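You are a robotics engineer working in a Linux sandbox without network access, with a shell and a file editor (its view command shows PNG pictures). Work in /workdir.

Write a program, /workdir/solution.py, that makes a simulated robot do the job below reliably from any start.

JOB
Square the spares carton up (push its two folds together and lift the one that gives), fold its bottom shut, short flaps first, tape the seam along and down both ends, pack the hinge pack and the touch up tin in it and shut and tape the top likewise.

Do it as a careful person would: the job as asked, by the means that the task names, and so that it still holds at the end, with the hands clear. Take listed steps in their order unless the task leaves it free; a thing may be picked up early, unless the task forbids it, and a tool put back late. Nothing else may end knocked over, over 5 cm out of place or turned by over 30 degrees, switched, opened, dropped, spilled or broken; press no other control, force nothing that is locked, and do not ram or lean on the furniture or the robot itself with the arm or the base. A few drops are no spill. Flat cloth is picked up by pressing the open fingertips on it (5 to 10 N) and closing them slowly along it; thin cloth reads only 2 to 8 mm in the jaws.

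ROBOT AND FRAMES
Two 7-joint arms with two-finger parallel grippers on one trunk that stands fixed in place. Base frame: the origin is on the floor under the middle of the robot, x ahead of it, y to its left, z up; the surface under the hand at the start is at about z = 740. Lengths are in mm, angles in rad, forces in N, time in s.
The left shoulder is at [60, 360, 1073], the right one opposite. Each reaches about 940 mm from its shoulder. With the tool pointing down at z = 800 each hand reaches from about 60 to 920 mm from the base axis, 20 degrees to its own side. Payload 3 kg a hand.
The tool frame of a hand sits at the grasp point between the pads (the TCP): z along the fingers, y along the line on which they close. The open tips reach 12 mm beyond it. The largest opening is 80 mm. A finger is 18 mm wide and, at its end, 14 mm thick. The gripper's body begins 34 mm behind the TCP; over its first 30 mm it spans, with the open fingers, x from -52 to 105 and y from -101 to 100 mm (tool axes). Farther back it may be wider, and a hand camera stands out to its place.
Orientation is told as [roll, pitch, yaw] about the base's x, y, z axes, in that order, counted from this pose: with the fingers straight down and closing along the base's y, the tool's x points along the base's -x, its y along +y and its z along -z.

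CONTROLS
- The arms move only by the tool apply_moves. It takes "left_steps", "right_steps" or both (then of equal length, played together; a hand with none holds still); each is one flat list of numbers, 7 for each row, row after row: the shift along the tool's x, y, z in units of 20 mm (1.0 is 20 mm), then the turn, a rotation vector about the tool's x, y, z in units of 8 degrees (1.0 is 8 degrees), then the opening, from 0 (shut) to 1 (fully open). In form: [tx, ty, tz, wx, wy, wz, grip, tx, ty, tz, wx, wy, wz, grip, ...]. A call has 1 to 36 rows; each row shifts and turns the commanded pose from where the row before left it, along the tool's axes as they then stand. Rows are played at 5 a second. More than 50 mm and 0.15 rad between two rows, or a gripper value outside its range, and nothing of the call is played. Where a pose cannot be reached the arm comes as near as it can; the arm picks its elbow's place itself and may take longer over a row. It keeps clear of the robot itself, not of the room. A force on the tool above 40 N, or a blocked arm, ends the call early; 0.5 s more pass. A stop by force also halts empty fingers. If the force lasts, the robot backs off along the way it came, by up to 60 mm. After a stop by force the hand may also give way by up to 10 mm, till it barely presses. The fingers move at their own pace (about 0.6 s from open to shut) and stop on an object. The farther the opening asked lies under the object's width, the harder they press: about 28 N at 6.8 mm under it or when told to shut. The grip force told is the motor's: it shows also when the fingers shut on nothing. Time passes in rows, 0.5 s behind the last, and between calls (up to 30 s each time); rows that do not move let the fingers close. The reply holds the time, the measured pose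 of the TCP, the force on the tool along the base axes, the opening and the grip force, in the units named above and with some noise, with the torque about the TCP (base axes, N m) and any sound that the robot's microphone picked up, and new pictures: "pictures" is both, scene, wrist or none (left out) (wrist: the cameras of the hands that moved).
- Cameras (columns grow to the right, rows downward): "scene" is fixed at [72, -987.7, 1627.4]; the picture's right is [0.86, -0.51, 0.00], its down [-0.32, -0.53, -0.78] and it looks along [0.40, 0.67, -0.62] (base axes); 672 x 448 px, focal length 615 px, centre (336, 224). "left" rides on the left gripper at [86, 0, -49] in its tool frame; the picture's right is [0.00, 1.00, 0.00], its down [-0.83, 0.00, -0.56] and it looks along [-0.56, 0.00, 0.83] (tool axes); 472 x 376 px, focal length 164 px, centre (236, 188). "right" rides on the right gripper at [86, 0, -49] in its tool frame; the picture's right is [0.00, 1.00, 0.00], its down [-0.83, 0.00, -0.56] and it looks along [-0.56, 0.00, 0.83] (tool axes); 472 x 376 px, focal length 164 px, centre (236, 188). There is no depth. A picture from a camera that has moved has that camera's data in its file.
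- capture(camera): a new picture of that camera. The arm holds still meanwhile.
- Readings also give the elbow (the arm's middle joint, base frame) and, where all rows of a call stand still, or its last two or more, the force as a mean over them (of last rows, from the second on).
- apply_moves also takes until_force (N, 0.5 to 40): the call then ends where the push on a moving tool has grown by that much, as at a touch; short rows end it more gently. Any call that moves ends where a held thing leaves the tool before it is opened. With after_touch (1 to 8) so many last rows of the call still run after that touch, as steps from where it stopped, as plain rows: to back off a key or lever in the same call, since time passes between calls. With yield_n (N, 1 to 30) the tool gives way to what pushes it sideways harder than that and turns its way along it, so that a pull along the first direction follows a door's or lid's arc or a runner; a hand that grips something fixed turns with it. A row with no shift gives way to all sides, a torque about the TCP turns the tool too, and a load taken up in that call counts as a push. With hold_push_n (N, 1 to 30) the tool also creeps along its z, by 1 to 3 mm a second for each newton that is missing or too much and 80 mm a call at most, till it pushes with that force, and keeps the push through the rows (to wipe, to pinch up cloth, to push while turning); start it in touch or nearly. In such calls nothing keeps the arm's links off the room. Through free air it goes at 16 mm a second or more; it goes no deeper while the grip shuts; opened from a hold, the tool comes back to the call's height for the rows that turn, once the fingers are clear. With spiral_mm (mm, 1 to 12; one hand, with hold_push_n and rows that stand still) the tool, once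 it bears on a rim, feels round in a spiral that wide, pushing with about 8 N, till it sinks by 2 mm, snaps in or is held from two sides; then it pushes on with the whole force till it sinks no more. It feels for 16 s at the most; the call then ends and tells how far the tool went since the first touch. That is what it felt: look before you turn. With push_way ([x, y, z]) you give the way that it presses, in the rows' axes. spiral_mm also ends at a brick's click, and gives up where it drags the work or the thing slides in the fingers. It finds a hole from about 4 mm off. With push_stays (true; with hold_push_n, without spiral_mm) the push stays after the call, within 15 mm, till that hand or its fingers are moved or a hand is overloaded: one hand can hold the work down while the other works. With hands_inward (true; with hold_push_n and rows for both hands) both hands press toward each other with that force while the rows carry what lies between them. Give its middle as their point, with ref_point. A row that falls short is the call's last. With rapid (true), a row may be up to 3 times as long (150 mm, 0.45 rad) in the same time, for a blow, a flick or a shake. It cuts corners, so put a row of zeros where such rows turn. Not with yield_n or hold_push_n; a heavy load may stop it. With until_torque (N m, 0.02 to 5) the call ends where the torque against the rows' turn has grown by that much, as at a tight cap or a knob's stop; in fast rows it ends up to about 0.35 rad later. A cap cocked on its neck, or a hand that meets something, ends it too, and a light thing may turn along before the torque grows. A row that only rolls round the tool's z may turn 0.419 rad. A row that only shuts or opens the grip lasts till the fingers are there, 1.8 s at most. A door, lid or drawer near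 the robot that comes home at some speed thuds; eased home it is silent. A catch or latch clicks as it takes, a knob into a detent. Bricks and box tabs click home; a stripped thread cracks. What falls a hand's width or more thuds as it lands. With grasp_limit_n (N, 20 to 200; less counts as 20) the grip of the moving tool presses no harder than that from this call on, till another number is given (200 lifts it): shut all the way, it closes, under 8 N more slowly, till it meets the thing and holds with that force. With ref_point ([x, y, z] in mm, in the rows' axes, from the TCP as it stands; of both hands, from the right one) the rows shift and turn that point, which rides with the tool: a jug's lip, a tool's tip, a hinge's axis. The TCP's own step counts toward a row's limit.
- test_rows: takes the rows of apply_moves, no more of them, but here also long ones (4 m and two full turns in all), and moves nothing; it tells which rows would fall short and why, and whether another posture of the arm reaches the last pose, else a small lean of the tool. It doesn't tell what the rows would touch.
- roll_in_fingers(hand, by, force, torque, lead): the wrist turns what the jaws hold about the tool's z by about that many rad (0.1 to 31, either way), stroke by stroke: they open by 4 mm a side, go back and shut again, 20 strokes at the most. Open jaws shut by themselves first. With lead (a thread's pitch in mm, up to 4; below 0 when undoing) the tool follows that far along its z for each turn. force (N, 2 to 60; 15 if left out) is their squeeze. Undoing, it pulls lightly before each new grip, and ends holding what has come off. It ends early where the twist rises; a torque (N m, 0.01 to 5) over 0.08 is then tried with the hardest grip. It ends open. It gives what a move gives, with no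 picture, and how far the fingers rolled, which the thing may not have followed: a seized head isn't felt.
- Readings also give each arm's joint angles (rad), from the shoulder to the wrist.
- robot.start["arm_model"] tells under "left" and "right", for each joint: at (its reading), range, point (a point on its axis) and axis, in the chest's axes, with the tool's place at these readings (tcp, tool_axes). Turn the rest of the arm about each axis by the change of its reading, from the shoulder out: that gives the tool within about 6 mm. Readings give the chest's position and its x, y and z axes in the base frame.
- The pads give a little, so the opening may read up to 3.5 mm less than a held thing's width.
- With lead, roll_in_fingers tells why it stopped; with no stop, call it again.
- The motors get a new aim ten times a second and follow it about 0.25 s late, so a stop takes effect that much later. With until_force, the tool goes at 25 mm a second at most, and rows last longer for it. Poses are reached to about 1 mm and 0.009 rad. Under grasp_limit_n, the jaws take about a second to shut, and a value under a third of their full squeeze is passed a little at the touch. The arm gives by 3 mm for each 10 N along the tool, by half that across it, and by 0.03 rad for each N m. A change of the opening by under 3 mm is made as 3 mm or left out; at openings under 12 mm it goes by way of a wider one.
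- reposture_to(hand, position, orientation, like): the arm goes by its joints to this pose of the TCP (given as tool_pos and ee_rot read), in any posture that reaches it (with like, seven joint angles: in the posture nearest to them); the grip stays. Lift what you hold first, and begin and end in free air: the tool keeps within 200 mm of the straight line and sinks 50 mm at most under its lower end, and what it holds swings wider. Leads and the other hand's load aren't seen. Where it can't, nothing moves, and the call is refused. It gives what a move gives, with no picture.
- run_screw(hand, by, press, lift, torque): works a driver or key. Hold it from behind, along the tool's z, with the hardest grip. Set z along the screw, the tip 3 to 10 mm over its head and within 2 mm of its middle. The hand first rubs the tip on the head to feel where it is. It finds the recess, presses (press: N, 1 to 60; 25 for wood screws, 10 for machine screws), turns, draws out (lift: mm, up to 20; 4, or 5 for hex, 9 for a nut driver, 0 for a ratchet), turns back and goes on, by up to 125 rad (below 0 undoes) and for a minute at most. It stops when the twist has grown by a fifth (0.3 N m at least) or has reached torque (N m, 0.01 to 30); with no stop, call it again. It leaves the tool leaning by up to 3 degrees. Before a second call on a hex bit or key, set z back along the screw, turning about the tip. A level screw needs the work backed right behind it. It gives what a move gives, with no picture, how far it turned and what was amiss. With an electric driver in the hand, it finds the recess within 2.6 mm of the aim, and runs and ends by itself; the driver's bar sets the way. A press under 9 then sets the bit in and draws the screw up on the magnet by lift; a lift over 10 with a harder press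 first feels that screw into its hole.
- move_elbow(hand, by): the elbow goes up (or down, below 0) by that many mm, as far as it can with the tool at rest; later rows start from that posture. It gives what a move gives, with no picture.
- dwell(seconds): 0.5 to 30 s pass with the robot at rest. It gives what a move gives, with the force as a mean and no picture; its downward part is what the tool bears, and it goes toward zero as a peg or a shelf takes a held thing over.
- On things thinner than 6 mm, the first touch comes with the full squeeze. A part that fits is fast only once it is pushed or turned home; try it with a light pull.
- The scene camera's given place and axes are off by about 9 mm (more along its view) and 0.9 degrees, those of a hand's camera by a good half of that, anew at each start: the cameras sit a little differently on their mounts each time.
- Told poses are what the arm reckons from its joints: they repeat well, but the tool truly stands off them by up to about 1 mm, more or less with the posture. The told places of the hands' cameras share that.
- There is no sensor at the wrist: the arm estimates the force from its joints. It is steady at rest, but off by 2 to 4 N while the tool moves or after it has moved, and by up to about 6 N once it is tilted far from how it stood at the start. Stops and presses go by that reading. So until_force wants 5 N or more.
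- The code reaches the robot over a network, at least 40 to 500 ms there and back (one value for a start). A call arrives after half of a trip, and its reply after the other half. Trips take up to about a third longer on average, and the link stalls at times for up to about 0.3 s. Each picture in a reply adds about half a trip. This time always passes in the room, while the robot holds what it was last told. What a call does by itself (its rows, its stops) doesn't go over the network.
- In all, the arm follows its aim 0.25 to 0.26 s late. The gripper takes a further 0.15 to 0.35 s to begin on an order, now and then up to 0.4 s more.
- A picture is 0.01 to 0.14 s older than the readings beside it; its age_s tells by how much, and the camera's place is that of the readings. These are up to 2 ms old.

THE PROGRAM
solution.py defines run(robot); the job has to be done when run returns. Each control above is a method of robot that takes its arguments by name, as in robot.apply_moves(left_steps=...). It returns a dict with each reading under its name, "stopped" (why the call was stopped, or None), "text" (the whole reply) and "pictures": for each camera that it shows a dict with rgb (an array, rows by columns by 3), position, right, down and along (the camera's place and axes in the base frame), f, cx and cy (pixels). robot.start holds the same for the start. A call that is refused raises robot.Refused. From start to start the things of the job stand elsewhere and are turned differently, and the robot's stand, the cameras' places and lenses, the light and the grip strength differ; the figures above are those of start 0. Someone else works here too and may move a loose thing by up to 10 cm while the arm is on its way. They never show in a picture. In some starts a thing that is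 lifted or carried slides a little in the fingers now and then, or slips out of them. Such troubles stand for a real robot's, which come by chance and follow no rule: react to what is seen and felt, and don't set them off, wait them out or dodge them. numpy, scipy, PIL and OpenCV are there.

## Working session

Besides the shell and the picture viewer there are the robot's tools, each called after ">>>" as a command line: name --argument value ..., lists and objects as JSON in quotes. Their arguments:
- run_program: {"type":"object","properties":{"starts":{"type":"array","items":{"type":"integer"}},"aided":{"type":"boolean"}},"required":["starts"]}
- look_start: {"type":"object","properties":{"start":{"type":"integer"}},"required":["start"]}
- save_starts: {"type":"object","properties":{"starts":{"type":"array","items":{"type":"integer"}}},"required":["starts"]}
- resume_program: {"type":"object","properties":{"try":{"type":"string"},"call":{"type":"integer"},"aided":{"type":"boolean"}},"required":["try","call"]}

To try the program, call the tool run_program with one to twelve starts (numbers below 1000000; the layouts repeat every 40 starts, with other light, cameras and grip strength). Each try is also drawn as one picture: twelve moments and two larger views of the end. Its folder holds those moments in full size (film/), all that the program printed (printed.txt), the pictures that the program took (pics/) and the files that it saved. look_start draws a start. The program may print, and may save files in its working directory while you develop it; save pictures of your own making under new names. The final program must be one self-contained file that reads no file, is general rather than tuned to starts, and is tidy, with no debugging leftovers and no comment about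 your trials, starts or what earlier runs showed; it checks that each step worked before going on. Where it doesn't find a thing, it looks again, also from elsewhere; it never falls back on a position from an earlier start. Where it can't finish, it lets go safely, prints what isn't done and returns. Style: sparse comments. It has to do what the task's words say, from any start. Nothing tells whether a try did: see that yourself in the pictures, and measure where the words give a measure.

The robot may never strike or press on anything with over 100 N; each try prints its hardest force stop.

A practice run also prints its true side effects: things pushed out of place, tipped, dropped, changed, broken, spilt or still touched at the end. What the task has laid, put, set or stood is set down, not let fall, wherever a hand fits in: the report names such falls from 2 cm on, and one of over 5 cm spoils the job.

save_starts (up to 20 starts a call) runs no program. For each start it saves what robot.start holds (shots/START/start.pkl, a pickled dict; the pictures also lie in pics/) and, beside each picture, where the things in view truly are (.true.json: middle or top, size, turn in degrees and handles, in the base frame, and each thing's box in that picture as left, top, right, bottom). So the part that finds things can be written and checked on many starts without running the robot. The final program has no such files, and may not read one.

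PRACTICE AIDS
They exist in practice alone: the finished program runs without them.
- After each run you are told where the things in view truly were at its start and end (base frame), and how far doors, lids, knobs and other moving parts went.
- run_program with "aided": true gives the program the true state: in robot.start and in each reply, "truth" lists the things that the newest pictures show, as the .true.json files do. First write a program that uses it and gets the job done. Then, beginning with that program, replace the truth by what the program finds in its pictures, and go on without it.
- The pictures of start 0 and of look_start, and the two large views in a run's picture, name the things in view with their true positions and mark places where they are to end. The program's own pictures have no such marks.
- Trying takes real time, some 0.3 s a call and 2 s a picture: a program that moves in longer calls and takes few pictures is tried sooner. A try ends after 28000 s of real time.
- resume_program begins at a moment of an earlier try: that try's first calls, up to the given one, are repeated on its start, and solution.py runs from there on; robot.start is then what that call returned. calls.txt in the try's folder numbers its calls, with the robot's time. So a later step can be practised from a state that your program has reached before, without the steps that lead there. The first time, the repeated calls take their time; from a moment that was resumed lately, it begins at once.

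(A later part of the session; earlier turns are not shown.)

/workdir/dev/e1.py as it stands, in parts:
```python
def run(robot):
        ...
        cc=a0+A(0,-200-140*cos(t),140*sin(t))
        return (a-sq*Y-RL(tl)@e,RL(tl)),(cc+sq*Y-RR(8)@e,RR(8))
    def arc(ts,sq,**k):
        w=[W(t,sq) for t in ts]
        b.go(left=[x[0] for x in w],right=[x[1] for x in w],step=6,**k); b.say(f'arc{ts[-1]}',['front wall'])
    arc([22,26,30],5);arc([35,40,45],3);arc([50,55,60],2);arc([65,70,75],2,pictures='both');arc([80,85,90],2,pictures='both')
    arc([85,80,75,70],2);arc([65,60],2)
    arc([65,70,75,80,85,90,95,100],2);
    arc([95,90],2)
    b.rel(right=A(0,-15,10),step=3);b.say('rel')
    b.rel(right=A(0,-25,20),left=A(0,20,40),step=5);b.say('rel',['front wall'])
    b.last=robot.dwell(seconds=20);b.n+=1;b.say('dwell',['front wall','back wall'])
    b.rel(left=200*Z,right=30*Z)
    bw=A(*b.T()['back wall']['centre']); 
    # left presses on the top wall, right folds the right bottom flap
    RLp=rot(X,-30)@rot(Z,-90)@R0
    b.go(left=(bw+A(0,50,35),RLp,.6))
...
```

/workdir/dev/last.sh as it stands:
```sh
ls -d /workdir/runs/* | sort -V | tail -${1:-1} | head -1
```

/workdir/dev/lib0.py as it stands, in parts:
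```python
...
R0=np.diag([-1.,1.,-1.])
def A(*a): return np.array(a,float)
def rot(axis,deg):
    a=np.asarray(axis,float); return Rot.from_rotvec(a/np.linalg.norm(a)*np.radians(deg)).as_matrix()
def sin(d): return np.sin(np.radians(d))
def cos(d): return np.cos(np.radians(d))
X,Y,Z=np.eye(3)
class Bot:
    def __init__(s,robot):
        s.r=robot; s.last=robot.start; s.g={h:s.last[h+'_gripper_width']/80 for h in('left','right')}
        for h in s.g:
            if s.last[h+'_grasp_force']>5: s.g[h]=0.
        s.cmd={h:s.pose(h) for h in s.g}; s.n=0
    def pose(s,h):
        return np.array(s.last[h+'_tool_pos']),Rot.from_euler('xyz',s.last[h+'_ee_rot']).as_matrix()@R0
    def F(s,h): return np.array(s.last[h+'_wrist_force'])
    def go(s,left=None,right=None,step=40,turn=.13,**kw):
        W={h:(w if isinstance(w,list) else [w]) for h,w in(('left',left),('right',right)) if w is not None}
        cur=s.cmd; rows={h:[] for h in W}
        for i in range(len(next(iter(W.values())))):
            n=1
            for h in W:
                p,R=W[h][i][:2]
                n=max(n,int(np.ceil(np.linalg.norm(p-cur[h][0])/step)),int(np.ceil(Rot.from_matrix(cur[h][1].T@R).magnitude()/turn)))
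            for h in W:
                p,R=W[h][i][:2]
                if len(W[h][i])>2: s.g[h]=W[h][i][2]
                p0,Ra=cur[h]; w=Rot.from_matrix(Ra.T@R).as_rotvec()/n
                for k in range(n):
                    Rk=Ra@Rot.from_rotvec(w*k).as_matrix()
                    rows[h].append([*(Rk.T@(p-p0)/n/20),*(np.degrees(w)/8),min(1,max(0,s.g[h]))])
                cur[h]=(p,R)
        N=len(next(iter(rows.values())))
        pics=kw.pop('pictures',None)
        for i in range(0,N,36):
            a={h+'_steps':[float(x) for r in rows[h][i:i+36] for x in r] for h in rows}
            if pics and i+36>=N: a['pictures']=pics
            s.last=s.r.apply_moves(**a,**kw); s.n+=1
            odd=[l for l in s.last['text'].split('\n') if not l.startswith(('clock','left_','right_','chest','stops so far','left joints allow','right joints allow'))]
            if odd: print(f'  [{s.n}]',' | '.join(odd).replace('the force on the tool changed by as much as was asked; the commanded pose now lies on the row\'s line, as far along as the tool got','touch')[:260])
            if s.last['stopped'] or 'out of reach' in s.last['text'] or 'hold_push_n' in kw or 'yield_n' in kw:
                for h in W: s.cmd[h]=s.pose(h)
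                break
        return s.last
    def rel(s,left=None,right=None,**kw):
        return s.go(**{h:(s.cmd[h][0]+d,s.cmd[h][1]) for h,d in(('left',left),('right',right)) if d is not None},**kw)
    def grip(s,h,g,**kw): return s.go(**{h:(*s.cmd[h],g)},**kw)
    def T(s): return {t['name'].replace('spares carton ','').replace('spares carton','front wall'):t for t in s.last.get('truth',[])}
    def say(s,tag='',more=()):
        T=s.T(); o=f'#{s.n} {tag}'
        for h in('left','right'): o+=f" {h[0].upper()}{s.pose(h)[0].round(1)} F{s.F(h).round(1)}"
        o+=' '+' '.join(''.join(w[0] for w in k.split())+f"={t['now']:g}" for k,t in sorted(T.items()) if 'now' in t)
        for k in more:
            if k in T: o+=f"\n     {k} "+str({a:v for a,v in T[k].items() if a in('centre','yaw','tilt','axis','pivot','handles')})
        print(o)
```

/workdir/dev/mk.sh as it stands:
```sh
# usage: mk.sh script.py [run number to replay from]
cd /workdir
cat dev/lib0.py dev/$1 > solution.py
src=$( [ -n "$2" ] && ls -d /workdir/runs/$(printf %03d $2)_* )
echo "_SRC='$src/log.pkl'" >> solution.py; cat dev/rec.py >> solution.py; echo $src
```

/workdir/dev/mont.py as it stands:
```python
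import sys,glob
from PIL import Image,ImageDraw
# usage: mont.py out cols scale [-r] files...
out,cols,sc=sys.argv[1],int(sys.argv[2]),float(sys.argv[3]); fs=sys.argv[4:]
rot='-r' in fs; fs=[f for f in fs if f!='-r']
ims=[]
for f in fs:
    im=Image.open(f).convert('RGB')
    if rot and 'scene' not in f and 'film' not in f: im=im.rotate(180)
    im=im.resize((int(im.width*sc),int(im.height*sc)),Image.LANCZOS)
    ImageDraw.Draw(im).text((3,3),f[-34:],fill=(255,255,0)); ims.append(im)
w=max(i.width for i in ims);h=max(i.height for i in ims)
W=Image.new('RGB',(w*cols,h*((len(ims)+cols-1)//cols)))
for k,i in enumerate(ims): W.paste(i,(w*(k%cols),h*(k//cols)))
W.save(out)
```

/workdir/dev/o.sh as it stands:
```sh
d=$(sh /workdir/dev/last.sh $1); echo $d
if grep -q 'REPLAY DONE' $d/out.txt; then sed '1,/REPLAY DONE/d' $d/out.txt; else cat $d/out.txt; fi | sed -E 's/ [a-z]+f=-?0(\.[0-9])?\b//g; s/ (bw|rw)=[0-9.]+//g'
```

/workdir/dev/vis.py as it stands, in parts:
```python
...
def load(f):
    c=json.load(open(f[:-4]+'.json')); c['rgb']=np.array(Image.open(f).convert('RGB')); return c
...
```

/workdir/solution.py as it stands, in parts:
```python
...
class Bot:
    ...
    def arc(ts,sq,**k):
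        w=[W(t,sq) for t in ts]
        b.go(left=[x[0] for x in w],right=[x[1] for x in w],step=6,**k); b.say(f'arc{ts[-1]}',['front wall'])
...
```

```bash
cd /workdir
cat > dev/kin.py <<'E'
import numpy as np,pickle
from scipy.spatial.transform import Rotation as Rot
M=pickle.load(open('/workdir/shots/0/start.pkl','rb'))['arm_model']
CH=np.array([0,0,1073.])
def rv(a,t):
    K=np.array([[0,-a[2],a[1]],[a[2],0,-a[0]],[-a[1],a[0],0]]); return np.eye(3)+np.sin(t)*K+(1-np.cos(t))*K@K
class Arm:
    def __init__(s,h):
        m=M[h]; s.h=h; s.at=np.array(m['at']); s.lim=np.array(m['range']); s.pt=np.array(m['point'])+CH
        s.ax=np.array(m['axis']); s.ax/=np.linalg.norm(s.ax,axis=1)[:,None]; s.tcp=np.array(m['tcp'])+CH; s.R=np.array(m['tool_axes']).T
    def fk(s,q):
        R=np.eye(3);t=np.zeros(3);P=[];Ax=[]
        for i in range(7):
            P.append(R@s.pt[i]+t);Ax.append(R@s.ax[i])
            r=rv(s.ax[i],q[i]-s.at[i]); t=t+R@(s.pt[i]-r@s.pt[i]); R=R@r
        return R@s.tcp+t,R@s.R,np.array(P),np.array(Ax)
    def ik(s,p,R,q,it=30,bias=0.):
        q=np.array(q,float)
        for k in range(it):
            p1,R1,P,Ax=s.fk(q)
            e=np.r_[(p-p1)/300,Rot.from_matrix(R@R1.T).as_rotvec()]
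            if np.abs(e).max()<1e-4 and k>0: break
            J=np.vstack([np.cross(Ax,p1-P).T/300,Ax.T]); free=np.ones(7,bool)
            for _ in range(3):
                Jf=J*free; Ji=Jf.T@np.linalg.inv(Jf@Jf.T+1e-3*np.eye(6)); dq=Ji@e
                dq*=min(1,.3/np.abs(dq).max()) if np.abs(dq).max()>0 else 1
                bad=((q+dq<s.lim[:,0])|(q+dq>s.lim[:,1]))&free
                if not bad.any(): break
                q=np.where(bad,np.clip(q+dq,*s.lim.T),q); free&=~bad
            q=np.clip(q+dq,*s.lim.T)
        return q,np.abs(e).max()
    def margin(s,q): return np.minimum(q-s.lim[:,0],s.lim[:,1]-q)
E
python3 - <<'E'
s=open('/workdir/dev/lib0.py').read()
s=s.replace("class Bot:","""def hull(g):
    w=40*g+13
    P=[(x,y,12) for x in(-9,9) for y in(-w,w)]+[(x,y,z) for x in(-22,22) for y in(-101,101) for z in(-36,-100)]
    P+=[(-52,y,z) for y in(-17,17) for z in(-44,-80)]+[(x,y,z) for x,z in((93,-49),(109,-68)) for y in(-15,15)]
    P+=[(50*cos(a),50*sin(a),z) for a in range(0,360,45) for z in(-110,-290)]+[(0,90,-130),(0,-90,-130)]
    return np.array(P,float)
class Bot:""")
s=s.replace("""                    rows[h].append(""","""                    low=(hull(s.g[h])@(Rk@Rot.from_rotvec(w).as_matrix())[2]).min()+(p0+(p-p0)*(k+1)/n)[2]
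                    assert low>737,f'{h} would hit the table {low} {p}'
                    rows[h].append(""")
s=s.replace("""                break
        return""","""                assert 'passed its limit' not in s.last['text']
                break
        return""")
s=s.replace("def grip(","def dwell(s,t): s.last=s.r.dwell(seconds=t); s.n+=1\n    def pic(s,*cams):\n        for c in cams: s.last=s.r.capture(camera=c); s.n+=1\n    def grip(")
open('/workdir/dev/lib0.py','w').write(s)
E
cat > dev/e2.py <<'E'
def run(robot):
    b=Bot(robot)
    g=b.T()['blue tape gun']; G=rot(Z,g['yaw']); o=A(*g['handles'][0])
    gx=50
    p=o+G@A(gx,0,-2); R=G@R0
    b.go(right=[(p+80*Z,R,.7)],left=(A(450,350,1000),R0),pictures='both')
    b.go(right=(p,R),step=20); b.grip('right',0); b.dwell(.5); print(b.last['text'])
    b.rel(right=60*Z,step=8,pictures='both'); b.dwell(1); b.say('lift',['blue tape gun']); print(b.last['text'])
    b.dwell(5); b.say('lift',['blue tape gun'])
    b.rel(right=150*Z)
    def gun(roller,phi):
        G=rot(Y,phi)@rot(X,90)
        return roller-G@A(235-gx,-33.5,2),G@R0
    b.go(right=[gun(A(720,-250,950),0),gun(A(720,-100,800),70)],left=[(A(600,300,950),rot(Z,-90)@R0),(A(680,130,860),rot(X,-25)@rot(Z,-90)@R0)],pictures='both');b.say('use',['blue tape gun']); print(b.last['text'])
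    b.rel(right=-45*Z,step=3,until_force=6);b.say('touch',['blue tape gun'])
    b.rel(right=-5*Z);b.say('press',['blue tape gun'])
    for i in range(4):
        b.rel(right=-25*X,step=5);b.say('pull',['blue tape gun','front wall'])
    b.pic('left','right','scene')
E
sh dev/mk.sh e2.py
```

```text
(no output)
```

>>> run_program --starts '[36]' --aided true

```text
start 36: the program ran to its end; ended at 36 s after 18 calls; force stops 0; side effects: spares gun is still touched; picture: runs/011_start36/film.png
truly, at the start (base frame, mm): spares carton middle [650.0, 40.0, 742.0], turned -90.0 degrees; hinge pack middle [604.0, 305.0, 760.0], turned -20.0 degrees; spares carton inside top [608.0, 40.0, 813.0], turned -90.0 degrees; touch up tin middle [780.0, 295.0, 769.0], turned -169.0 degrees; spares carton back bottom flap middle [566.0, -100.0, 751.0], turned to 0.0 degrees (shut 90.0, open 0.0); spares carton back wall middle [650.0, -100.0, 751.0], turned to 178.0 degrees (shut 90.0, open 0.0); thumb screw middle [535.0, 610.0, 758.0], turned -90.0 degrees; spares carton front bottom flap middle [566.0, 40.0, 742.0], turned to 0.0 degrees (shut 90.0, open 0.0); spares carton back top flap middle [734.0, -100.0, 751.0], turned to 0.0 degrees (shut 90.0, open 0.0); spares carton left bottom flap middle [570.0, 70.0, 748.0], turned to 0.0 degrees (shut 90.0, open 0.0); spares carton left wall middle [650.0, 70.0, 748.0], turned to 2.0 degrees (shut 90.0, open 0.0); blue tape gun middle [659.0, -346.0, 769.0], turned 10.0 degrees; fault current switch middle [635.0, 640.0, 778.0], turned -90.0 degrees; spares carton front top flap middle [734.0, 40.0, 742.0], turned to 0.0 degrees (shut 90.0, open 0.0); spares carton left top flap middle [730.0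, 70.0, 748.0], turned to 0.0 degrees (shut 90.0, open 0.0); circuit breaker middle [635.0, 575.0, 778.0], turned -90.0 degrees
truly, at the end (base frame, mm): spares carton middle [650.0, 40.0, 745.0], turned -90.0 degrees; hinge pack middle [604.0, 305.0, 760.0], turned -20.0 degrees; spares carton inside top [608.0, 37.0, 817.0], turned -90.0 degrees; touch up tin middle [780.0, 295.0, 769.0], turned -169.0 degrees; blue tape gun middle [622.0, -100.0, 913.0], turned 0.0 degrees; spares carton left wall middle [650.0, 70.0, 753.0], turned to 2.0 degrees (shut 90.0, open 0.0); spares carton left top flap middle [730.0, 70.0, 753.0], turned to 0.0 degrees (shut 90.0, open 0.0); spares carton front top flap middle [734.0, 40.0, 745.0], turned to 0.0 degrees (shut 90.0, open 0.0); spares carton left bottom flap middle [570.0, 70.0, 753.0], turned to 0.0 degrees (shut 90.0, open 0.0); spares carton front bottom flap middle [566.0, 40.0, 745.0], turned to -0.0 degrees (shut 90.0, open 0.0); spares carton back bottom flap middle [566.0, -100.0, 749.0], turned to 0.0 degrees (shut 90.0, open 0.0); spares carton back wall middle [650.0, -100.0, 749.0], turned to 178.0 degrees (shut 90.0, open 0.0); spares carton back top flap middle [734.0, -100.0, 749.0], turned to 0.4 degrees (shut 90.0, open 0.0); spares carton leaflet middle [989.0, -40.0, 873.0], turned -90.0 degrees; circuit breaker middle [635.0, 525.0, 778.0], turned -90.0 degrees; circuit breaker middle [765.0, 540.0, 778.0], turned -90.0 degrees
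truly, parts that move: spares carton back bottom flap turns from 90 (shut) to 0 (open) degrees: 0 at the start, 0 to 0 on the way, 0 at the end; spares carton back wall turns from 90 (shut) to 0 (open) degrees: 178 at the start, 178 to 178 on the way, 178 at the end; spares carton front bottom flap turns from 90 (shut) to 0 (open) degrees: 0 at the start, 0 to 0 on the way, -0 at the end; spares carton back top flap turns from 90 (shut) to 0 (open) degrees: 0 at the start, 0 to 0.5 on the way, 0.4 at the end; spares carton left bottom flap turns from 90 (shut) to 0 (open) degrees: 0 at the start, 0 to 0 on the way, 0 at the end; spares carton left wall turns from 90 (shut) to 0 (open) degrees: 2 at the start, 2 to 2 on the way, 2 at the end; spares carton front top flap turns from 90 (shut) to 0 (open) degrees: 0 at the start, 0 to 0 on the way, 0 at the end; spares carton left top flap turns from 90 (shut) to 0 (open) degrees: 0 at the start, 0 to 0 on the way, 0 at the end
```

```bash
cd /workdir; sh dev/o.sh | grep -v -E "^(left|chest)"; d=$(sh dev/last.sh); cat $d/calls.txt | tail -4;python3 dev/mont.py v/a.png 3 1 -r $(ls $d/pics/*.png | tail -6)
```

```text
/workdir/runs/011_start36
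clock: 8.1
right_tool_pos: [619.6, -370.5, 767.2]
right_ee_rot: [0.0, 0.001, 0.174]
right_wrist_force: [-1.0, 1.0, -0.7]
right_mean force: [0.16, 0.73, 0.05]
right_ft_torque: [-0.3, -0.43, 0.27]
right_gripper_width: 22.0
right_grasp_force: 40.9
right_joint angles: [0.042, 0.579, -0.052, 2.149, 0.073, 0.419, -0.243]
right_elbow: [302.0, -354.0, 1291.9]
#6 lift L[ 450.2  350.4 1000. ] F[-1.1  0.2 -1.1] R[ 619.  -370.6  826.8] F[-0.5 -0.1 -5.4]
     blue tape gun {'centre': [659.0, -346.0, 829.0], 'yaw': 10.0, 'tilt': 0, 'handles': [[570.0, -379.0, 829.0]]}
clock: 12.1
right_tool_pos: [619.0, -370.6, 826.8]
right_ee_rot: [0.005, 0.0, 0.174]
right_wrist_force: [-0.5, -0.1, -5.4]
right_mean force: [-0.51, -0.12, -5.39]
right_ft_torque: [-0.2, 0.2, 0.07]
right_gripper_width: 22.0
right_grasp_force: 41.0
right_joint angles: [0.045, 0.436, -0.061, 2.182, 0.059, 0.527, -0.237]
right_elbow: [268.1, -356.0, 1324.9]
#7 lift L[ 450.2  350.4 1000. ] F[-1.2  0.4 -0.9] R[ 619.  -370.6  826.8] F[-0.5 -0.1 -5.4]
     blue tape gun {'centre': [659.0, -346.0, 829.0], 'yaw': 10.0, 'tilt': 0, 'handles': [[570.0, -379.0, 829.0]]}
#9 use L[680.6 129.6 861.1] F[-0.2  0.5 -1.6] R[687.9 -97.6 985.3] F[ 0.  -1.4 -4.7] lw=2
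     blue tape gun {'centre': [719.0, -99.0, 951.0], 'yaw': 1.0, 'tilt': 90, 'handles': [[671.0, -100.0, 1033.0]]}
clock: 24.4
right_tool_pos: [687.9, -97.6, 985.3]
right_ee_rot: [1.587, 1.223, 0.018]
right_wrist_force: [0.0, -1.4, -4.7]
right_ft_torque: [0.21, 0.05, 0.02]
right_gripper_width: 22.0
right_grasp_force: 40.8
right_joint angles: [-0.03, 0.641, 0.152, 1.772, 1.58, 1.449, 0.384]
right_elbow: [314.0, -354.9, 1278.0]
right joints allow a turn about the tool's z of: [1.571, -4.014]
  [10] stopped in row 15 (right hand): touch
#10 touch L[680.6 130.4 861.1] F[-0.6  0.5 -2.2] R[689.1 -97.8 947.8] F[-0.2 -1.  -1.2] lw=2
     blue tape gun {'centre': [720.0, -100.0, 913.0], 'yaw': 0.0, 'tilt': 90, 'handles': [[672.0, -100.0, 995.0]]}
#11 press L[680.4 130.4 861.2] F[-0.3  0.6 -2.2] R[689.  -97.8 947.4] F[-0.2 -1.2  8.1] lw=2
     blue tape gun {'centre': [720.0, -100.0, 913.0], 'yaw': 0.0, 'tilt': 90, 'handles': [[671.0, -100.0, 995.0]]}
#12 pull L[680.5 130.4 861.1] F[-0.1  0.7 -2.2] R[665.2 -98.5 947. ] F[ 0.2 -0.7  8.2] lw=2
     blue tape gun {'centre': [697.0, -100.0, 913.0], 'yaw': 0.0, 'tilt': 90, 'handles': [[647.0, -101.0, 994.0]]}
     front wall {'centre': [650.0, 40.0, 745.0], 'yaw': -90.0, 'tilt': 2}
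#13 pull L[680.5 130.5 861.1] F[-0.2  0.6 -2.3] R[640.6 -98.3 947.1] F[ 0.3 -0.8  8.1] lw=2
     blue tape gun {'centre': [672.0, -100.0, 913.0], 'yaw': 0.0, 'tilt': 90, 'handles': [[622.0, -101.0, 994.0]]}
     front wall {'centre': [650.0, 40.0, 745.0], 'yaw': -90.0, 'tilt': 2}
#14 pull L[680.4 130.4 861.1] F[-0.5  0.6 -2.3] R[615.5 -98.3 947.3] F[ 1.5 -0.9  7.9] lw=2
     blue tape gun {'centre': [647.0, -100.0, 913.0], 'yaw': 0.0, 'tilt': 90, 'handles': [[597.0, -100.0, 994.0]]}
     front wall {'centre': [650.0, 40.0, 745.0], 'yaw': -90.0, 'tilt': 2}
#15 pull L[680.4 130.4 861.1] F[-0.4  0.6 -2.3] R[590.2 -98.  946.9] F[ 1.5 -0.6  7.9] lw=2
     blue tape gun {'centre': [622.0, -100.0, 913.0], 'yaw': 0.0, 'tilt': 90, 'handles': [[572.0, -100.0, 994.0]]}
     front wall {'centre': [650.0, 40.0, 745.0], 'yaw': -90.0, 'tilt': 2}
15 35.6 s apply_moves
16 35.8 s capture
17 36.0 s capture
18 36.1 s capture
```

View /workdir/v/a.png

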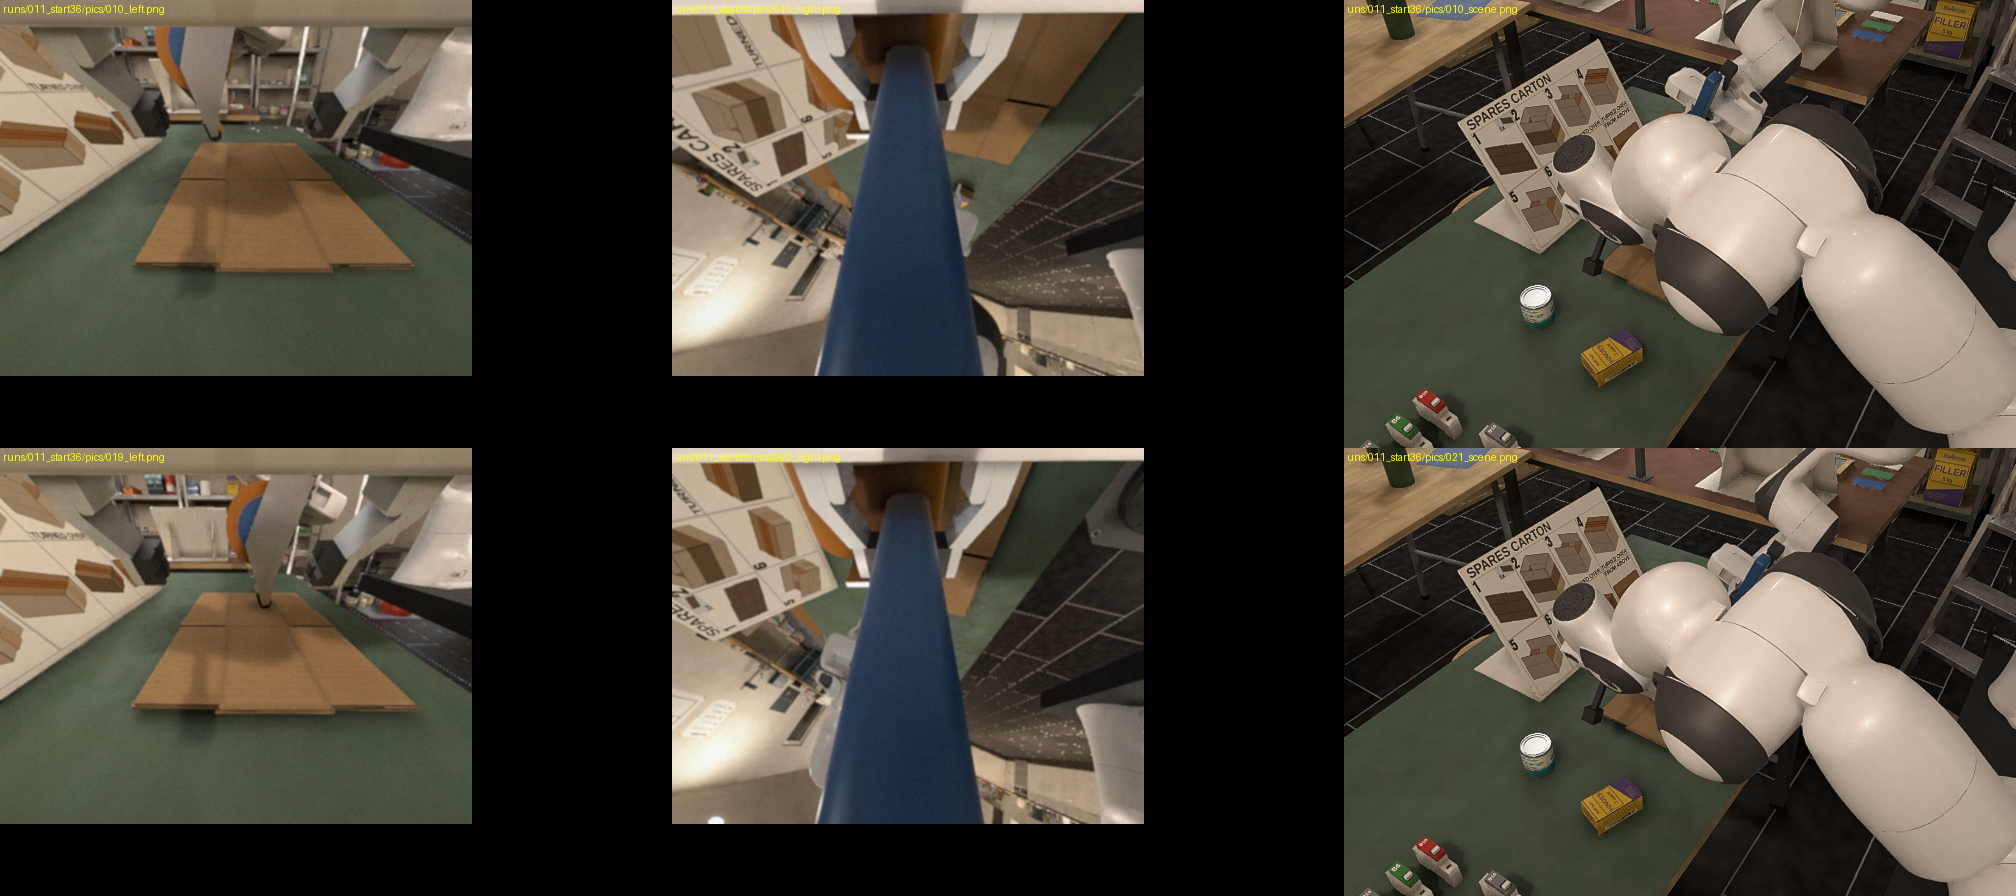

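```bash
cd /workdir; cat >> dev/e2.py <<'E'
    b.go(left=(A(680,-10,830),rot(X,0)@rot(Z,-90)@R0),pictures='wrist')
    def rollerpos():
        p,R=b.cmd['right']; return p+R@R0@A(235-gx,-33.5,2)
    r0=rollerpos()
    b.go(right=gun(r0+A(0,0,40),70),step=5);b.say('up',['front wall']);b.pic('left')
    for phi in(35,100,125):
        b.go(right=gun(r0+A(120,0,40),phi));b.say('up',['front wall'])
        b.go(right=gun(r0+A(120,0,0),phi),step=5);b.dwell(1);b.say('down',['front wall']);b.pic('left')
        for i in range(1,4):
            b.go(right=gun(r0+A(120-30*i,0,0),phi),step=5);b.say(f'pull{phi}',['front wall'])
        b.pic('left')
        b.rel(right=A(-10,0,40),step=5);b.say('up',['front wall']);b.pic('left')
E
sh dev/mk.sh e2.py 11
```

```text
/workdir/runs/011_start36
```

>>> resume_program --try "011_start36" --call 18 --aided true

```text
start 36: the program ran to its end; ended at 85 s after 36 calls; force stops 0; side effects: spares gun is still touched; picture: runs/012_start36/film.png
truly, at the start (base frame, mm): spares carton middle [650.0, 40.0, 742.0], turned -90.0 degrees; hinge pack middle [604.0, 305.0, 760.0], turned -20.0 degrees; spares carton inside top [608.0, 40.0, 813.0], turned -90.0 degrees; touch up tin middle [780.0, 295.0, 769.0], turned -169.0 degrees; spares carton back bottom flap middle [566.0, -100.0, 751.0], turned to 0.0 degrees (shut 90.0, open 0.0); spares carton back wall middle [650.0, -100.0, 751.0], turned to 178.0 degrees (shut 90.0, open 0.0); thumb screw middle [535.0, 610.0, 758.0], turned -90.0 degrees; spares carton front bottom flap middle [566.0, 40.0, 742.0], turned to 0.0 degrees (shut 90.0, open 0.0); spares carton back top flap middle [734.0, -100.0, 751.0], turned to 0.0 degrees (shut 90.0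, open 0.0); spares carton left bottom flap middle [570.0, 70.0, 748.0], turned to 0.0 degrees (shut 90.0, open 0.0); spares carton left wall middle [650.0, 70.0, 748.0], turned to 2.0 degrees (shut 90.0, open 0.0); blue tape gun middle [659.0, -346.0, 769.0], turned 10.0 degrees; fault current switch middle [635.0, 640.0, 778.0], turned -90.0 degrees; spares carton front top flap middle [734.0, 40.0, 742.0], turned to 0.0 degrees (shut 90.0, open 0.0); spares carton left top flap middle [730.0, 70.0, 748.0], turned to 0.0 degrees (shut 90.0, open 0.0); circuit breaker middle [635.0, 575.0, 778.0], turned -90.0 degrees
truly, at the end (base frame, mm): spares carton middle [650.0, 40.0, 742.0], turned -90.0 degrees; hinge pack middle [604.0, 305.0, 760.0], turned -20.0 degrees; spares carton inside top [608.0, 40.0, 813.0], turned -90.0 degrees; touch up tin middle [780.0, 295.0, 769.0], turned -169.0 degrees; blue tape gun middle [763.0, -99.0, 885.0], turned 180.0 degrees; spares carton front top flap middle [734.0, 40.0, 742.0], turned to 0.0 degrees (shut 90.0, open 0.0); spares carton left wall middle [650.0, 70.0, 748.0], turned to 2.0 degrees (shut 90.0, open 0.0); spares carton left top flap middle [730.0, 70.0, 748.0], turned to 0.0 degrees (shut 90.0, open 0.0); spares carton back wall middle [650.0, -100.0, 751.0], turned to 178.0 degrees (shut 90.0, open 0.0); spares carton back top flap middle [734.0, -100.0, 750.0], turned to 0.4 degrees (shut 90.0, open 0.0); spares carton front bottom flap middle [566.0, 40.0, 742.0], turned to -0.0 degrees (shut 90.0, open 0.0); spares carton left bottom flap middle [570.0, 70.0, 748.0], turned to 0.0 degrees (shut 90.0, open 0.0); spares carton back bottom flap middle [566.0, -100.0, 751.0], turned to 0.0 degrees (shut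 90.0, open 0.0); spares carton leaflet middle [989.0, -40.0, 873.0], turned -90.0 degrees
truly, parts that move: spares carton back bottom flap turns from 90 (shut) to 0 (open) degrees: 0 at the start, 0 to 0 on the way, 0 at the end; spares carton back wall turns from 90 (shut) to 0 (open) degrees: 178 at the start, 178 to 178 on the way, 178 at the end; spares carton front bottom flap turns from 90 (shut) to 0 (open) degrees: 0 at the start, 0 to 0 on the way, -0 at the end; spares carton back top flap turns from 90 (shut) to 0 (open) degrees: 0 at the start, 0 to 0.5 on the way, 0.4 at the end; spares carton left bottom flap turns from 90 (shut) to 0 (open) degrees: 0 at the start, 0 to 0 on the way, 0 at the end; spares carton left wall turns from 90 (shut) to 0 (open) degrees: 2 at the start, 2 to 2 on the way, 2 at the end; spares carton front top flap turns from 90 (shut) to 0 (open) degrees: 0 at the start, 0 to 0 on the way, 0 at the end; spares carton left top flap turns from 90 (shut) to 0 (open) degrees: 0 at the start, 0 to 0 on the way, 0 at the end
```

```bash
cd /workdir; sh dev/o.sh | grep -v -E "^(left|chest)"; d=$(sh dev/last.sh); python3 dev/mont.py v/a.png 4 1 -r $(ls $d/pics/*left.png | tail -12)
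```

```text
/workdir/runs/012_start36
#15 pull L[680.4 130.4 861.1] F[-0.4  0.6 -2.3] R[590.2 -98.  946.9] F[ 1.5 -0.6  7.9] lw=2
     blue tape gun {'centre': [622.0, -100.0, 913.0], 'yaw': 0.0, 'tilt': 90, 'handles': [[572.0, -100.0, 994.0]]}
     front wall {'centre': [650.0, 40.0, 745.0], 'yaw': -90.0, 'tilt': 2}
#20 up L[679.5  -9.5 831. ] F[-0.4 -0.3 -1.1] R[589.2 -98.4 982.5] F[ 0.6  0.3 -3.9] lw=2
     front wall {'centre': [650.0, 40.0, 742.0], 'yaw': -90.0, 'tilt': 0}
#22 up L[679.6  -9.4 831. ] F[-0.1 -0.6 -1.2] R[608.3 -98.4 930. ] F[-0.9 -0.1 -3.1] lw=2
     front wall {'centre': [650.0, 40.0, 742.0], 'yaw': -90.0, 'tilt': 0}
#24 down L[679.4  -9.5 831.1] F[-0.1 -0.4 -1.2] R[608.2 -98.2 892. ] F[-0.3 -1.3  3.7] lw=2
     front wall {'centre': [650.0, 40.0, 745.0], 'yaw': -90.0, 'tilt': 2}
#26 pull35 L[679.4  -9.5 831.1] F[ 0.  -0.7 -1.1] R[578.8 -98.5 891.2] F[ 0.1 -0.7  2.9] lw=2
     front wall {'centre': [650.0, 40.0, 745.0], 'yaw': -90.0, 'tilt': 2}
#27 pull35 L[679.4  -9.5 831.1] F[-0.2 -0.3 -1. ] R[549.  -99.1 890.8] F[ 0.6 -0.5  3.8] lw=2
     front wall {'centre': [650.0, 40.0, 745.0], 'yaw': -90.0, 'tilt': 2}
#28 pull35 L[679.4  -9.5 831.1] F[ 0.1 -0.5 -1.2] R[518.7 -98.6 891.1] F[ 1.8 -0.6  4.4] lw=2
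     front wall {'centre': [650.0, 40.0, 745.0], 'yaw': -90.0, 'tilt': 2}
#30 up L[679.5  -9.5 831. ] F[ 0.  -0.5 -1.1] R[507.9 -98.4 930. ] F[ 0.1 -0.6 -4.4] lw=2
     front wall {'centre': [650.0, 40.0, 742.0], 'yaw': -90.0, 'tilt': 0}
#32 up L[679.7  -9.5 831.1] F[-0.4 -0.9 -0.6] R[805.6 -99.7 972.7] F[-0.6 -0.2 -3.6] lw=2
     front wall {'centre': [650.0, 40.0, 742.0], 'yaw': -90.0, 'tilt': 0}
#34 down L[679.5  -9.4 831.1] F[-0.5 -0.8 -0.7] R[806.4 -99.3 938.2] F[ 1.2 -1.   7.3] lw=2
     front wall {'centre': [650.0, 40.0, 745.0], 'yaw': -90.0, 'tilt': 2}
#36 pull100 L[679.5  -9.4 831.1] F[-0.7 -1.  -0.6] R[776.6 -98.4 938.4] F[ 1.3 -0.7  7.8] lw=2
     front wall {'centre': [650.0, 40.0, 745.0], 'yaw': -90.0, 'tilt': 2}
#37 pull100 L[679.5  -9.4 831.1] F[-0.4 -0.7 -0.7] R[746.6 -98.3 938.3] F[ 2.3 -1.7  8.3] lw=2
     front wall {'centre': [650.0, 40.0, 745.0], 'yaw': -90.0, 'tilt': 2}
#38 pull100 L[679.5  -9.4 831. ] F[-0.3 -0.9 -0.5] R[716.7 -98.3 937.9] F[ 1.2 -2.   8.1] lw=2
     front wall {'centre': [650.0, 40.0, 745.0], 'yaw': -90.0, 'tilt': 2}
#40 up L[679.7  -9.4 830.9] F[-0.5 -0.8 -0.6] R[705.8 -98.8 972.8] F[ 0.5 -1.8 -4.6] lw=2
     front wall {'centre': [650.0, 40.0, 742.0], 'yaw': -90.0, 'tilt': 0}
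  [42] right hand out of reach, approached as far as the arm can: row 5 (row 5: the arm is stretched; short by 23.0 mm and 0.052 rad)
#42 up L[679.7  -9.4 830.9] F[-0.7 -0.4 -0.9] R[851.6 -99.1 933.3] F[ 0.4 -1.1 -4.8] lw=2
     front wall {'centre': [650.0, 40.0, 742.0], 'yaw': -90.0, 'tilt': 0}
  [43] right hand out of reach, approached as far as the arm can: row 1 (row 1: the arm is stretched; short by 4.0 mm and 0.0 rad)
#44 down L[679.7  -9.4 830.9] F[-0.6 -0.5 -0.8] R[851.6 -98.9 931.8] F[ 0.5 -0.2 -4.3] lw=2
     front wall {'centre': [650.0, 40.0, 742.0], 'yaw': -90.0, 'tilt': 0}
#46 pull125 L[679.6  -9.4 831. ] F[-1.1 -0.6 -1.1] R[843.  -98.1 892.2] F[-0.8 -1.5  3. ] lw=2
     front wall {'centre': [650.0, 40.0, 745.0], 'yaw': -90.0, 'tilt': 2}
#47 pull125 L[679.6  -9.5 830.9] F[-0.7 -1.1 -0.7] R[813.8 -97.8 891.2] F[1.5 0.3 3.2] lw=2
     front wall {'centre': [650.0, 40.0, 745.0], 'yaw': -90.0, 'tilt': 2}
#48 pull125 L[679.6  -9.5 831. ] F[-0.7 -1.  -0.6] R[783.4 -97.4 890.9] F[ 0.8 -0.9  5.4] lw=2
     front wall {'centre': [650.0, 40.0, 745.0], 'yaw': -90.0, 'tilt': 2}
#50 up L[679.7  -9.5 830.9] F[-0.7 -1.  -0.6] R[773.4 -97.5 929.8] F[-0.6 -0.8 -2.7] lw=2
     front wall {'centre': [650.0, 40.0, 742.0], 'yaw': -90.0, 'tilt': 0}
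```

View /workdir/v/a.png

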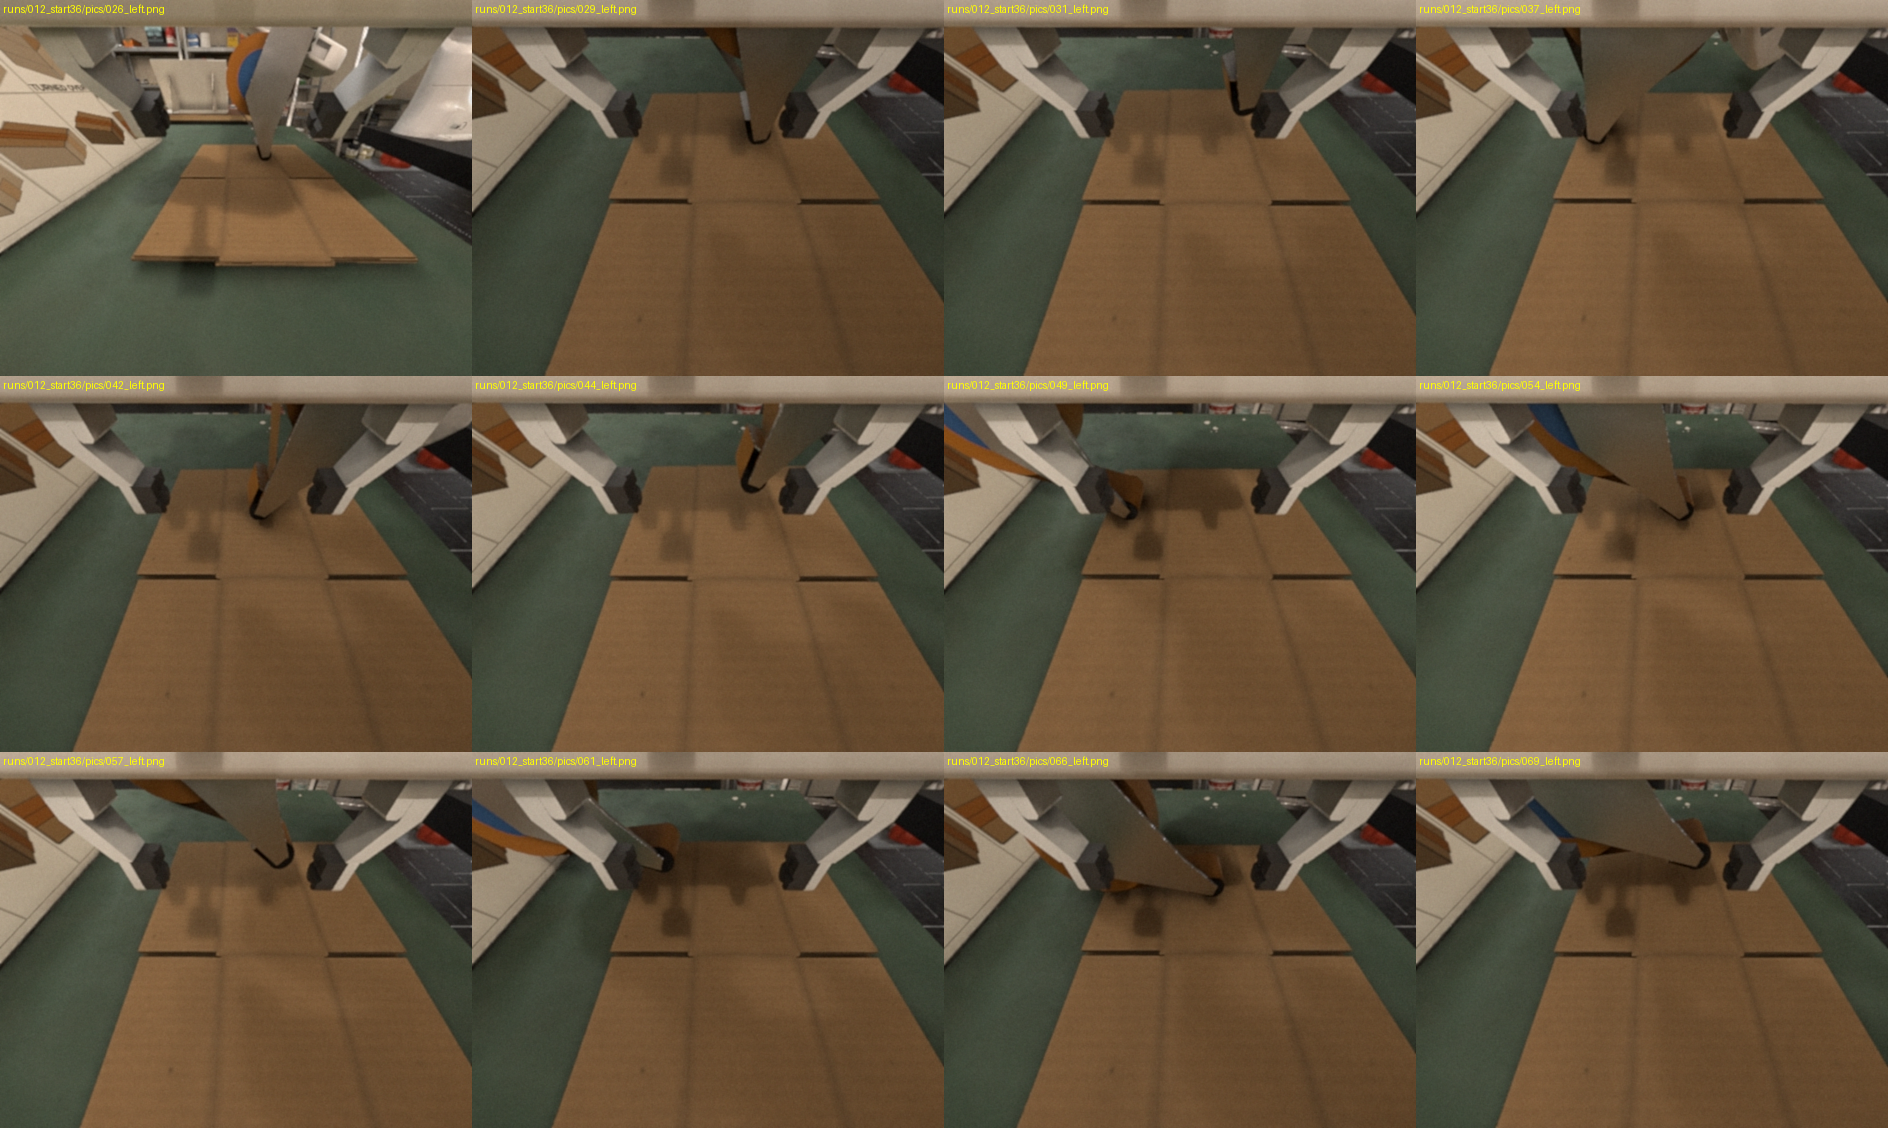

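```bash
cd /workdir
python3 - <<'E'
s=open('dev/e1.py').read()
s=s[:s.index('    arc([95,90],2)')]+'''    arc([105,110],2)
    arc([105,100,95,90],2)
    b.rel(right=A(0,-15,15),step=3);b.say('rel')
    b.rel(right=A(0,-60,20),left=A(0,30,80),step=10);b.say('rel',['front wall','back wall'])
    T=b.T(); c=(A(*T['front wall']['centre'])+A(*T['back wall']['centre']))/2
    def side(s,c,hw,rho,t,g=.5):
        H=rot(Y,rho)@np.array([Z,np.cross(-s*Y,Z),-s*Y]).T; R=H@rot(Y,-t); k=9*np.sign(t)
        return c+s*hw*Y+H@A(k,0,0)-R@A(k,0,12),R,g
    def both(L,**k):
        b.go(left=[side(1,*a) for a in L],right=[side(-1,*a) for a in L],**k)
    b.go(left=[(c+A(0,200,150),rot(X,-30)@R0)],right=[(c+A(0,-200,150),rot(X,30)@R0)])
    both([(c+100*Z,160,-45,30),(c,140,-45,30)],pictures='both')
    both([(c,103.5,-45,30)],step=6);b.say('touch',['front wall'])
    both([(c,98.5,-45,30)],step=3);b.say('sq',['front wall'])
    c1=A(c[0],c[1],740+118)
    both([(c1+40*Z,98.5,-45,30),(c1+40*Z,98.5,45,30)],step=20,pictures='both');b.say('turned',['front wall'])
    both([(c1+Z,98.5,45,30)],step=8);b.say('down',['front wall'])
    both([(c1+Z,125,45,30)],step=8,pictures='both');b.say('rel',['front wall','back wall','left wall','right wall','left bottom flap','right bottom flap'])
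'''
open('dev/e1.py','w').write(s)
E
sh dev/mk.sh e1.py 9
```

```text
/workdir/runs/009_start36
```

>>> resume_program --try "009_start36" --call 20 --aided true

```text
start 36: the program ran to its end; ended at 70 s after 10 calls; force stops 0; side effects: none; picture: runs/013_start36/film.png
truly, at the start (base frame, mm): spares carton middle [650.0, 40.0, 742.0], turned -90.0 degrees; hinge pack middle [604.0, 305.0, 760.0], turned -20.0 degrees; spares carton inside top [608.0, 40.0, 813.0], turned -90.0 degrees; touch up tin middle [780.0, 295.0, 769.0], turned -169.0 degrees; spares carton back bottom flap middle [566.0, -100.0, 751.0], turned to 0.0 degrees (shut 90.0, open 0.0); spares carton back wall middle [650.0, -100.0, 751.0], turned to 178.0 degrees (shut 90.0, open 0.0); thumb screw middle [535.0, 610.0, 758.0], turned -90.0 degrees; spares carton front bottom flap middle [566.0, 40.0, 742.0], turned to 0.0 degrees (shut 90.0, open 0.0); spares carton back top flap middle [734.0, -100.0, 751.0], turned to 0.0 degrees (shut 90.0, open 0.0); spares carton left bottom flap middle [570.0, 70.0, 748.0], turned to 0.0 degrees (shut 90.0, open 0.0); spares carton left wall middle [650.0, 70.0, 748.0], turned to 2.0 degrees (shut 90.0, open 0.0); blue tape gun middle [659.0, -346.0, 769.0], turned 10.0 degrees; fault current switch middle [635.0, 640.0, 778.0], turned -90.0 degrees; spares carton front top flap middle [734.0, 40.0, 742.0], turned to 0.0 degrees (shut 90.0, open 0.0); spares carton left top flap middle [730.0, 70.0, 748.0], turned to 0.0 degrees (shut 90.0, open 0.0); circuit breaker middle [635.0, 575.0, 778.0], turned -90.0 degrees
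truly, at the end (base frame, mm): spares carton middle [626.0, 27.0, 742.0], turned -79.0 degrees; hinge pack middle [604.0, 305.0, 760.0], turned -20.0 degrees; touch up tin middle [780.0, 295.0, 769.0], turned -169.0 degrees; spares carton left top flap middle [690.0, 116.0, 809.0], turned to 0.6 degrees (shut 90.0, open 0.0); spares carton left wall middle [611.0, 101.0, 809.0], turned to 67.7 degrees (shut 90.0, open 0.0); spares carton right wall middle [651.0, -99.0, 808.0], turned to 67.7 degrees (shut 90.0, open 0.0); spares carton right bottom flap middle [573.0, -114.0, 808.0], turned to 0.6 degrees (shut 90.0, open 0.0); spares carton right top flap middle [730.0, -83.0, 808.0], turned to -0.0 degrees (shut 90.0, open 0.0); spares carton back wall middle [636.0, -25.0, 875.0], turned to 112.3 degrees (shut 90.0, open 0.0); spares carton left bottom flap middle [533.0, 85.0, 809.0], turned to 0.0 degrees (shut 90.0, open 0.0); spares carton back bottom flap middle [554.0, -41.0, 875.0], turned to 0.0 degrees (shut 90.0, open 0.0); spares carton back top flap middle [719.0, -8.0, 875.0], turned to 0.0 degrees (shut 90.0, open 0.0); spares carton front top flap middle [708.0, 44.0, 743.0], turned to 1.2 degrees (shut 90.0, open 0.0); spares carton front bottom flap middle [544.0, 11.0, 742.0], turned to 0.0 degrees (shut 90.0, open 0.0); blue tape gun middle [659.0, -346.0, 769.0], turned 10.0 degrees; spares carton leaflet middle [989.0, -40.0, 873.0], turned -90.0 degrees
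truly, parts that move: spares carton back bottom flap turns from 90 (shut) to 0 (open) degrees: 0 at the start, 0 to 0 on the way, 0 at the end; spares carton back wall turns from 90 (shut) to 0 (open) degrees: 178 at the start, 45 to 178 on the way, 112.3 at the end; spares carton front bottom flap turns from 90 (shut) to 0 (open) degrees: 0 at the start, 0 to 0 on the way, 0 at the end; spares carton back top flap turns from 90 (shut) to 0 (open) degrees: 0 at the start, 0 to 0 on the way, 0 at the end; spares carton left bottom flap turns from 90 (shut) to 0 (open) degrees: 0 at the start, 0 to 0 on the way, 0 at the end; spares carton left wall turns from 90 (shut) to 0 (open) degrees: 2 at the start, 2 to 135 on the way, 67.7 at the end; spares carton front top flap turns from 90 (shut) to 0 (open) degrees: 0 at the start, 0 to 5.4 on the way, 1.2 at the end; spares carton left top flap turns from 90 (shut) to 0 (open) degrees: 0 at the start, -0.3 to 0.6 on the way, 0.6 at the end
```

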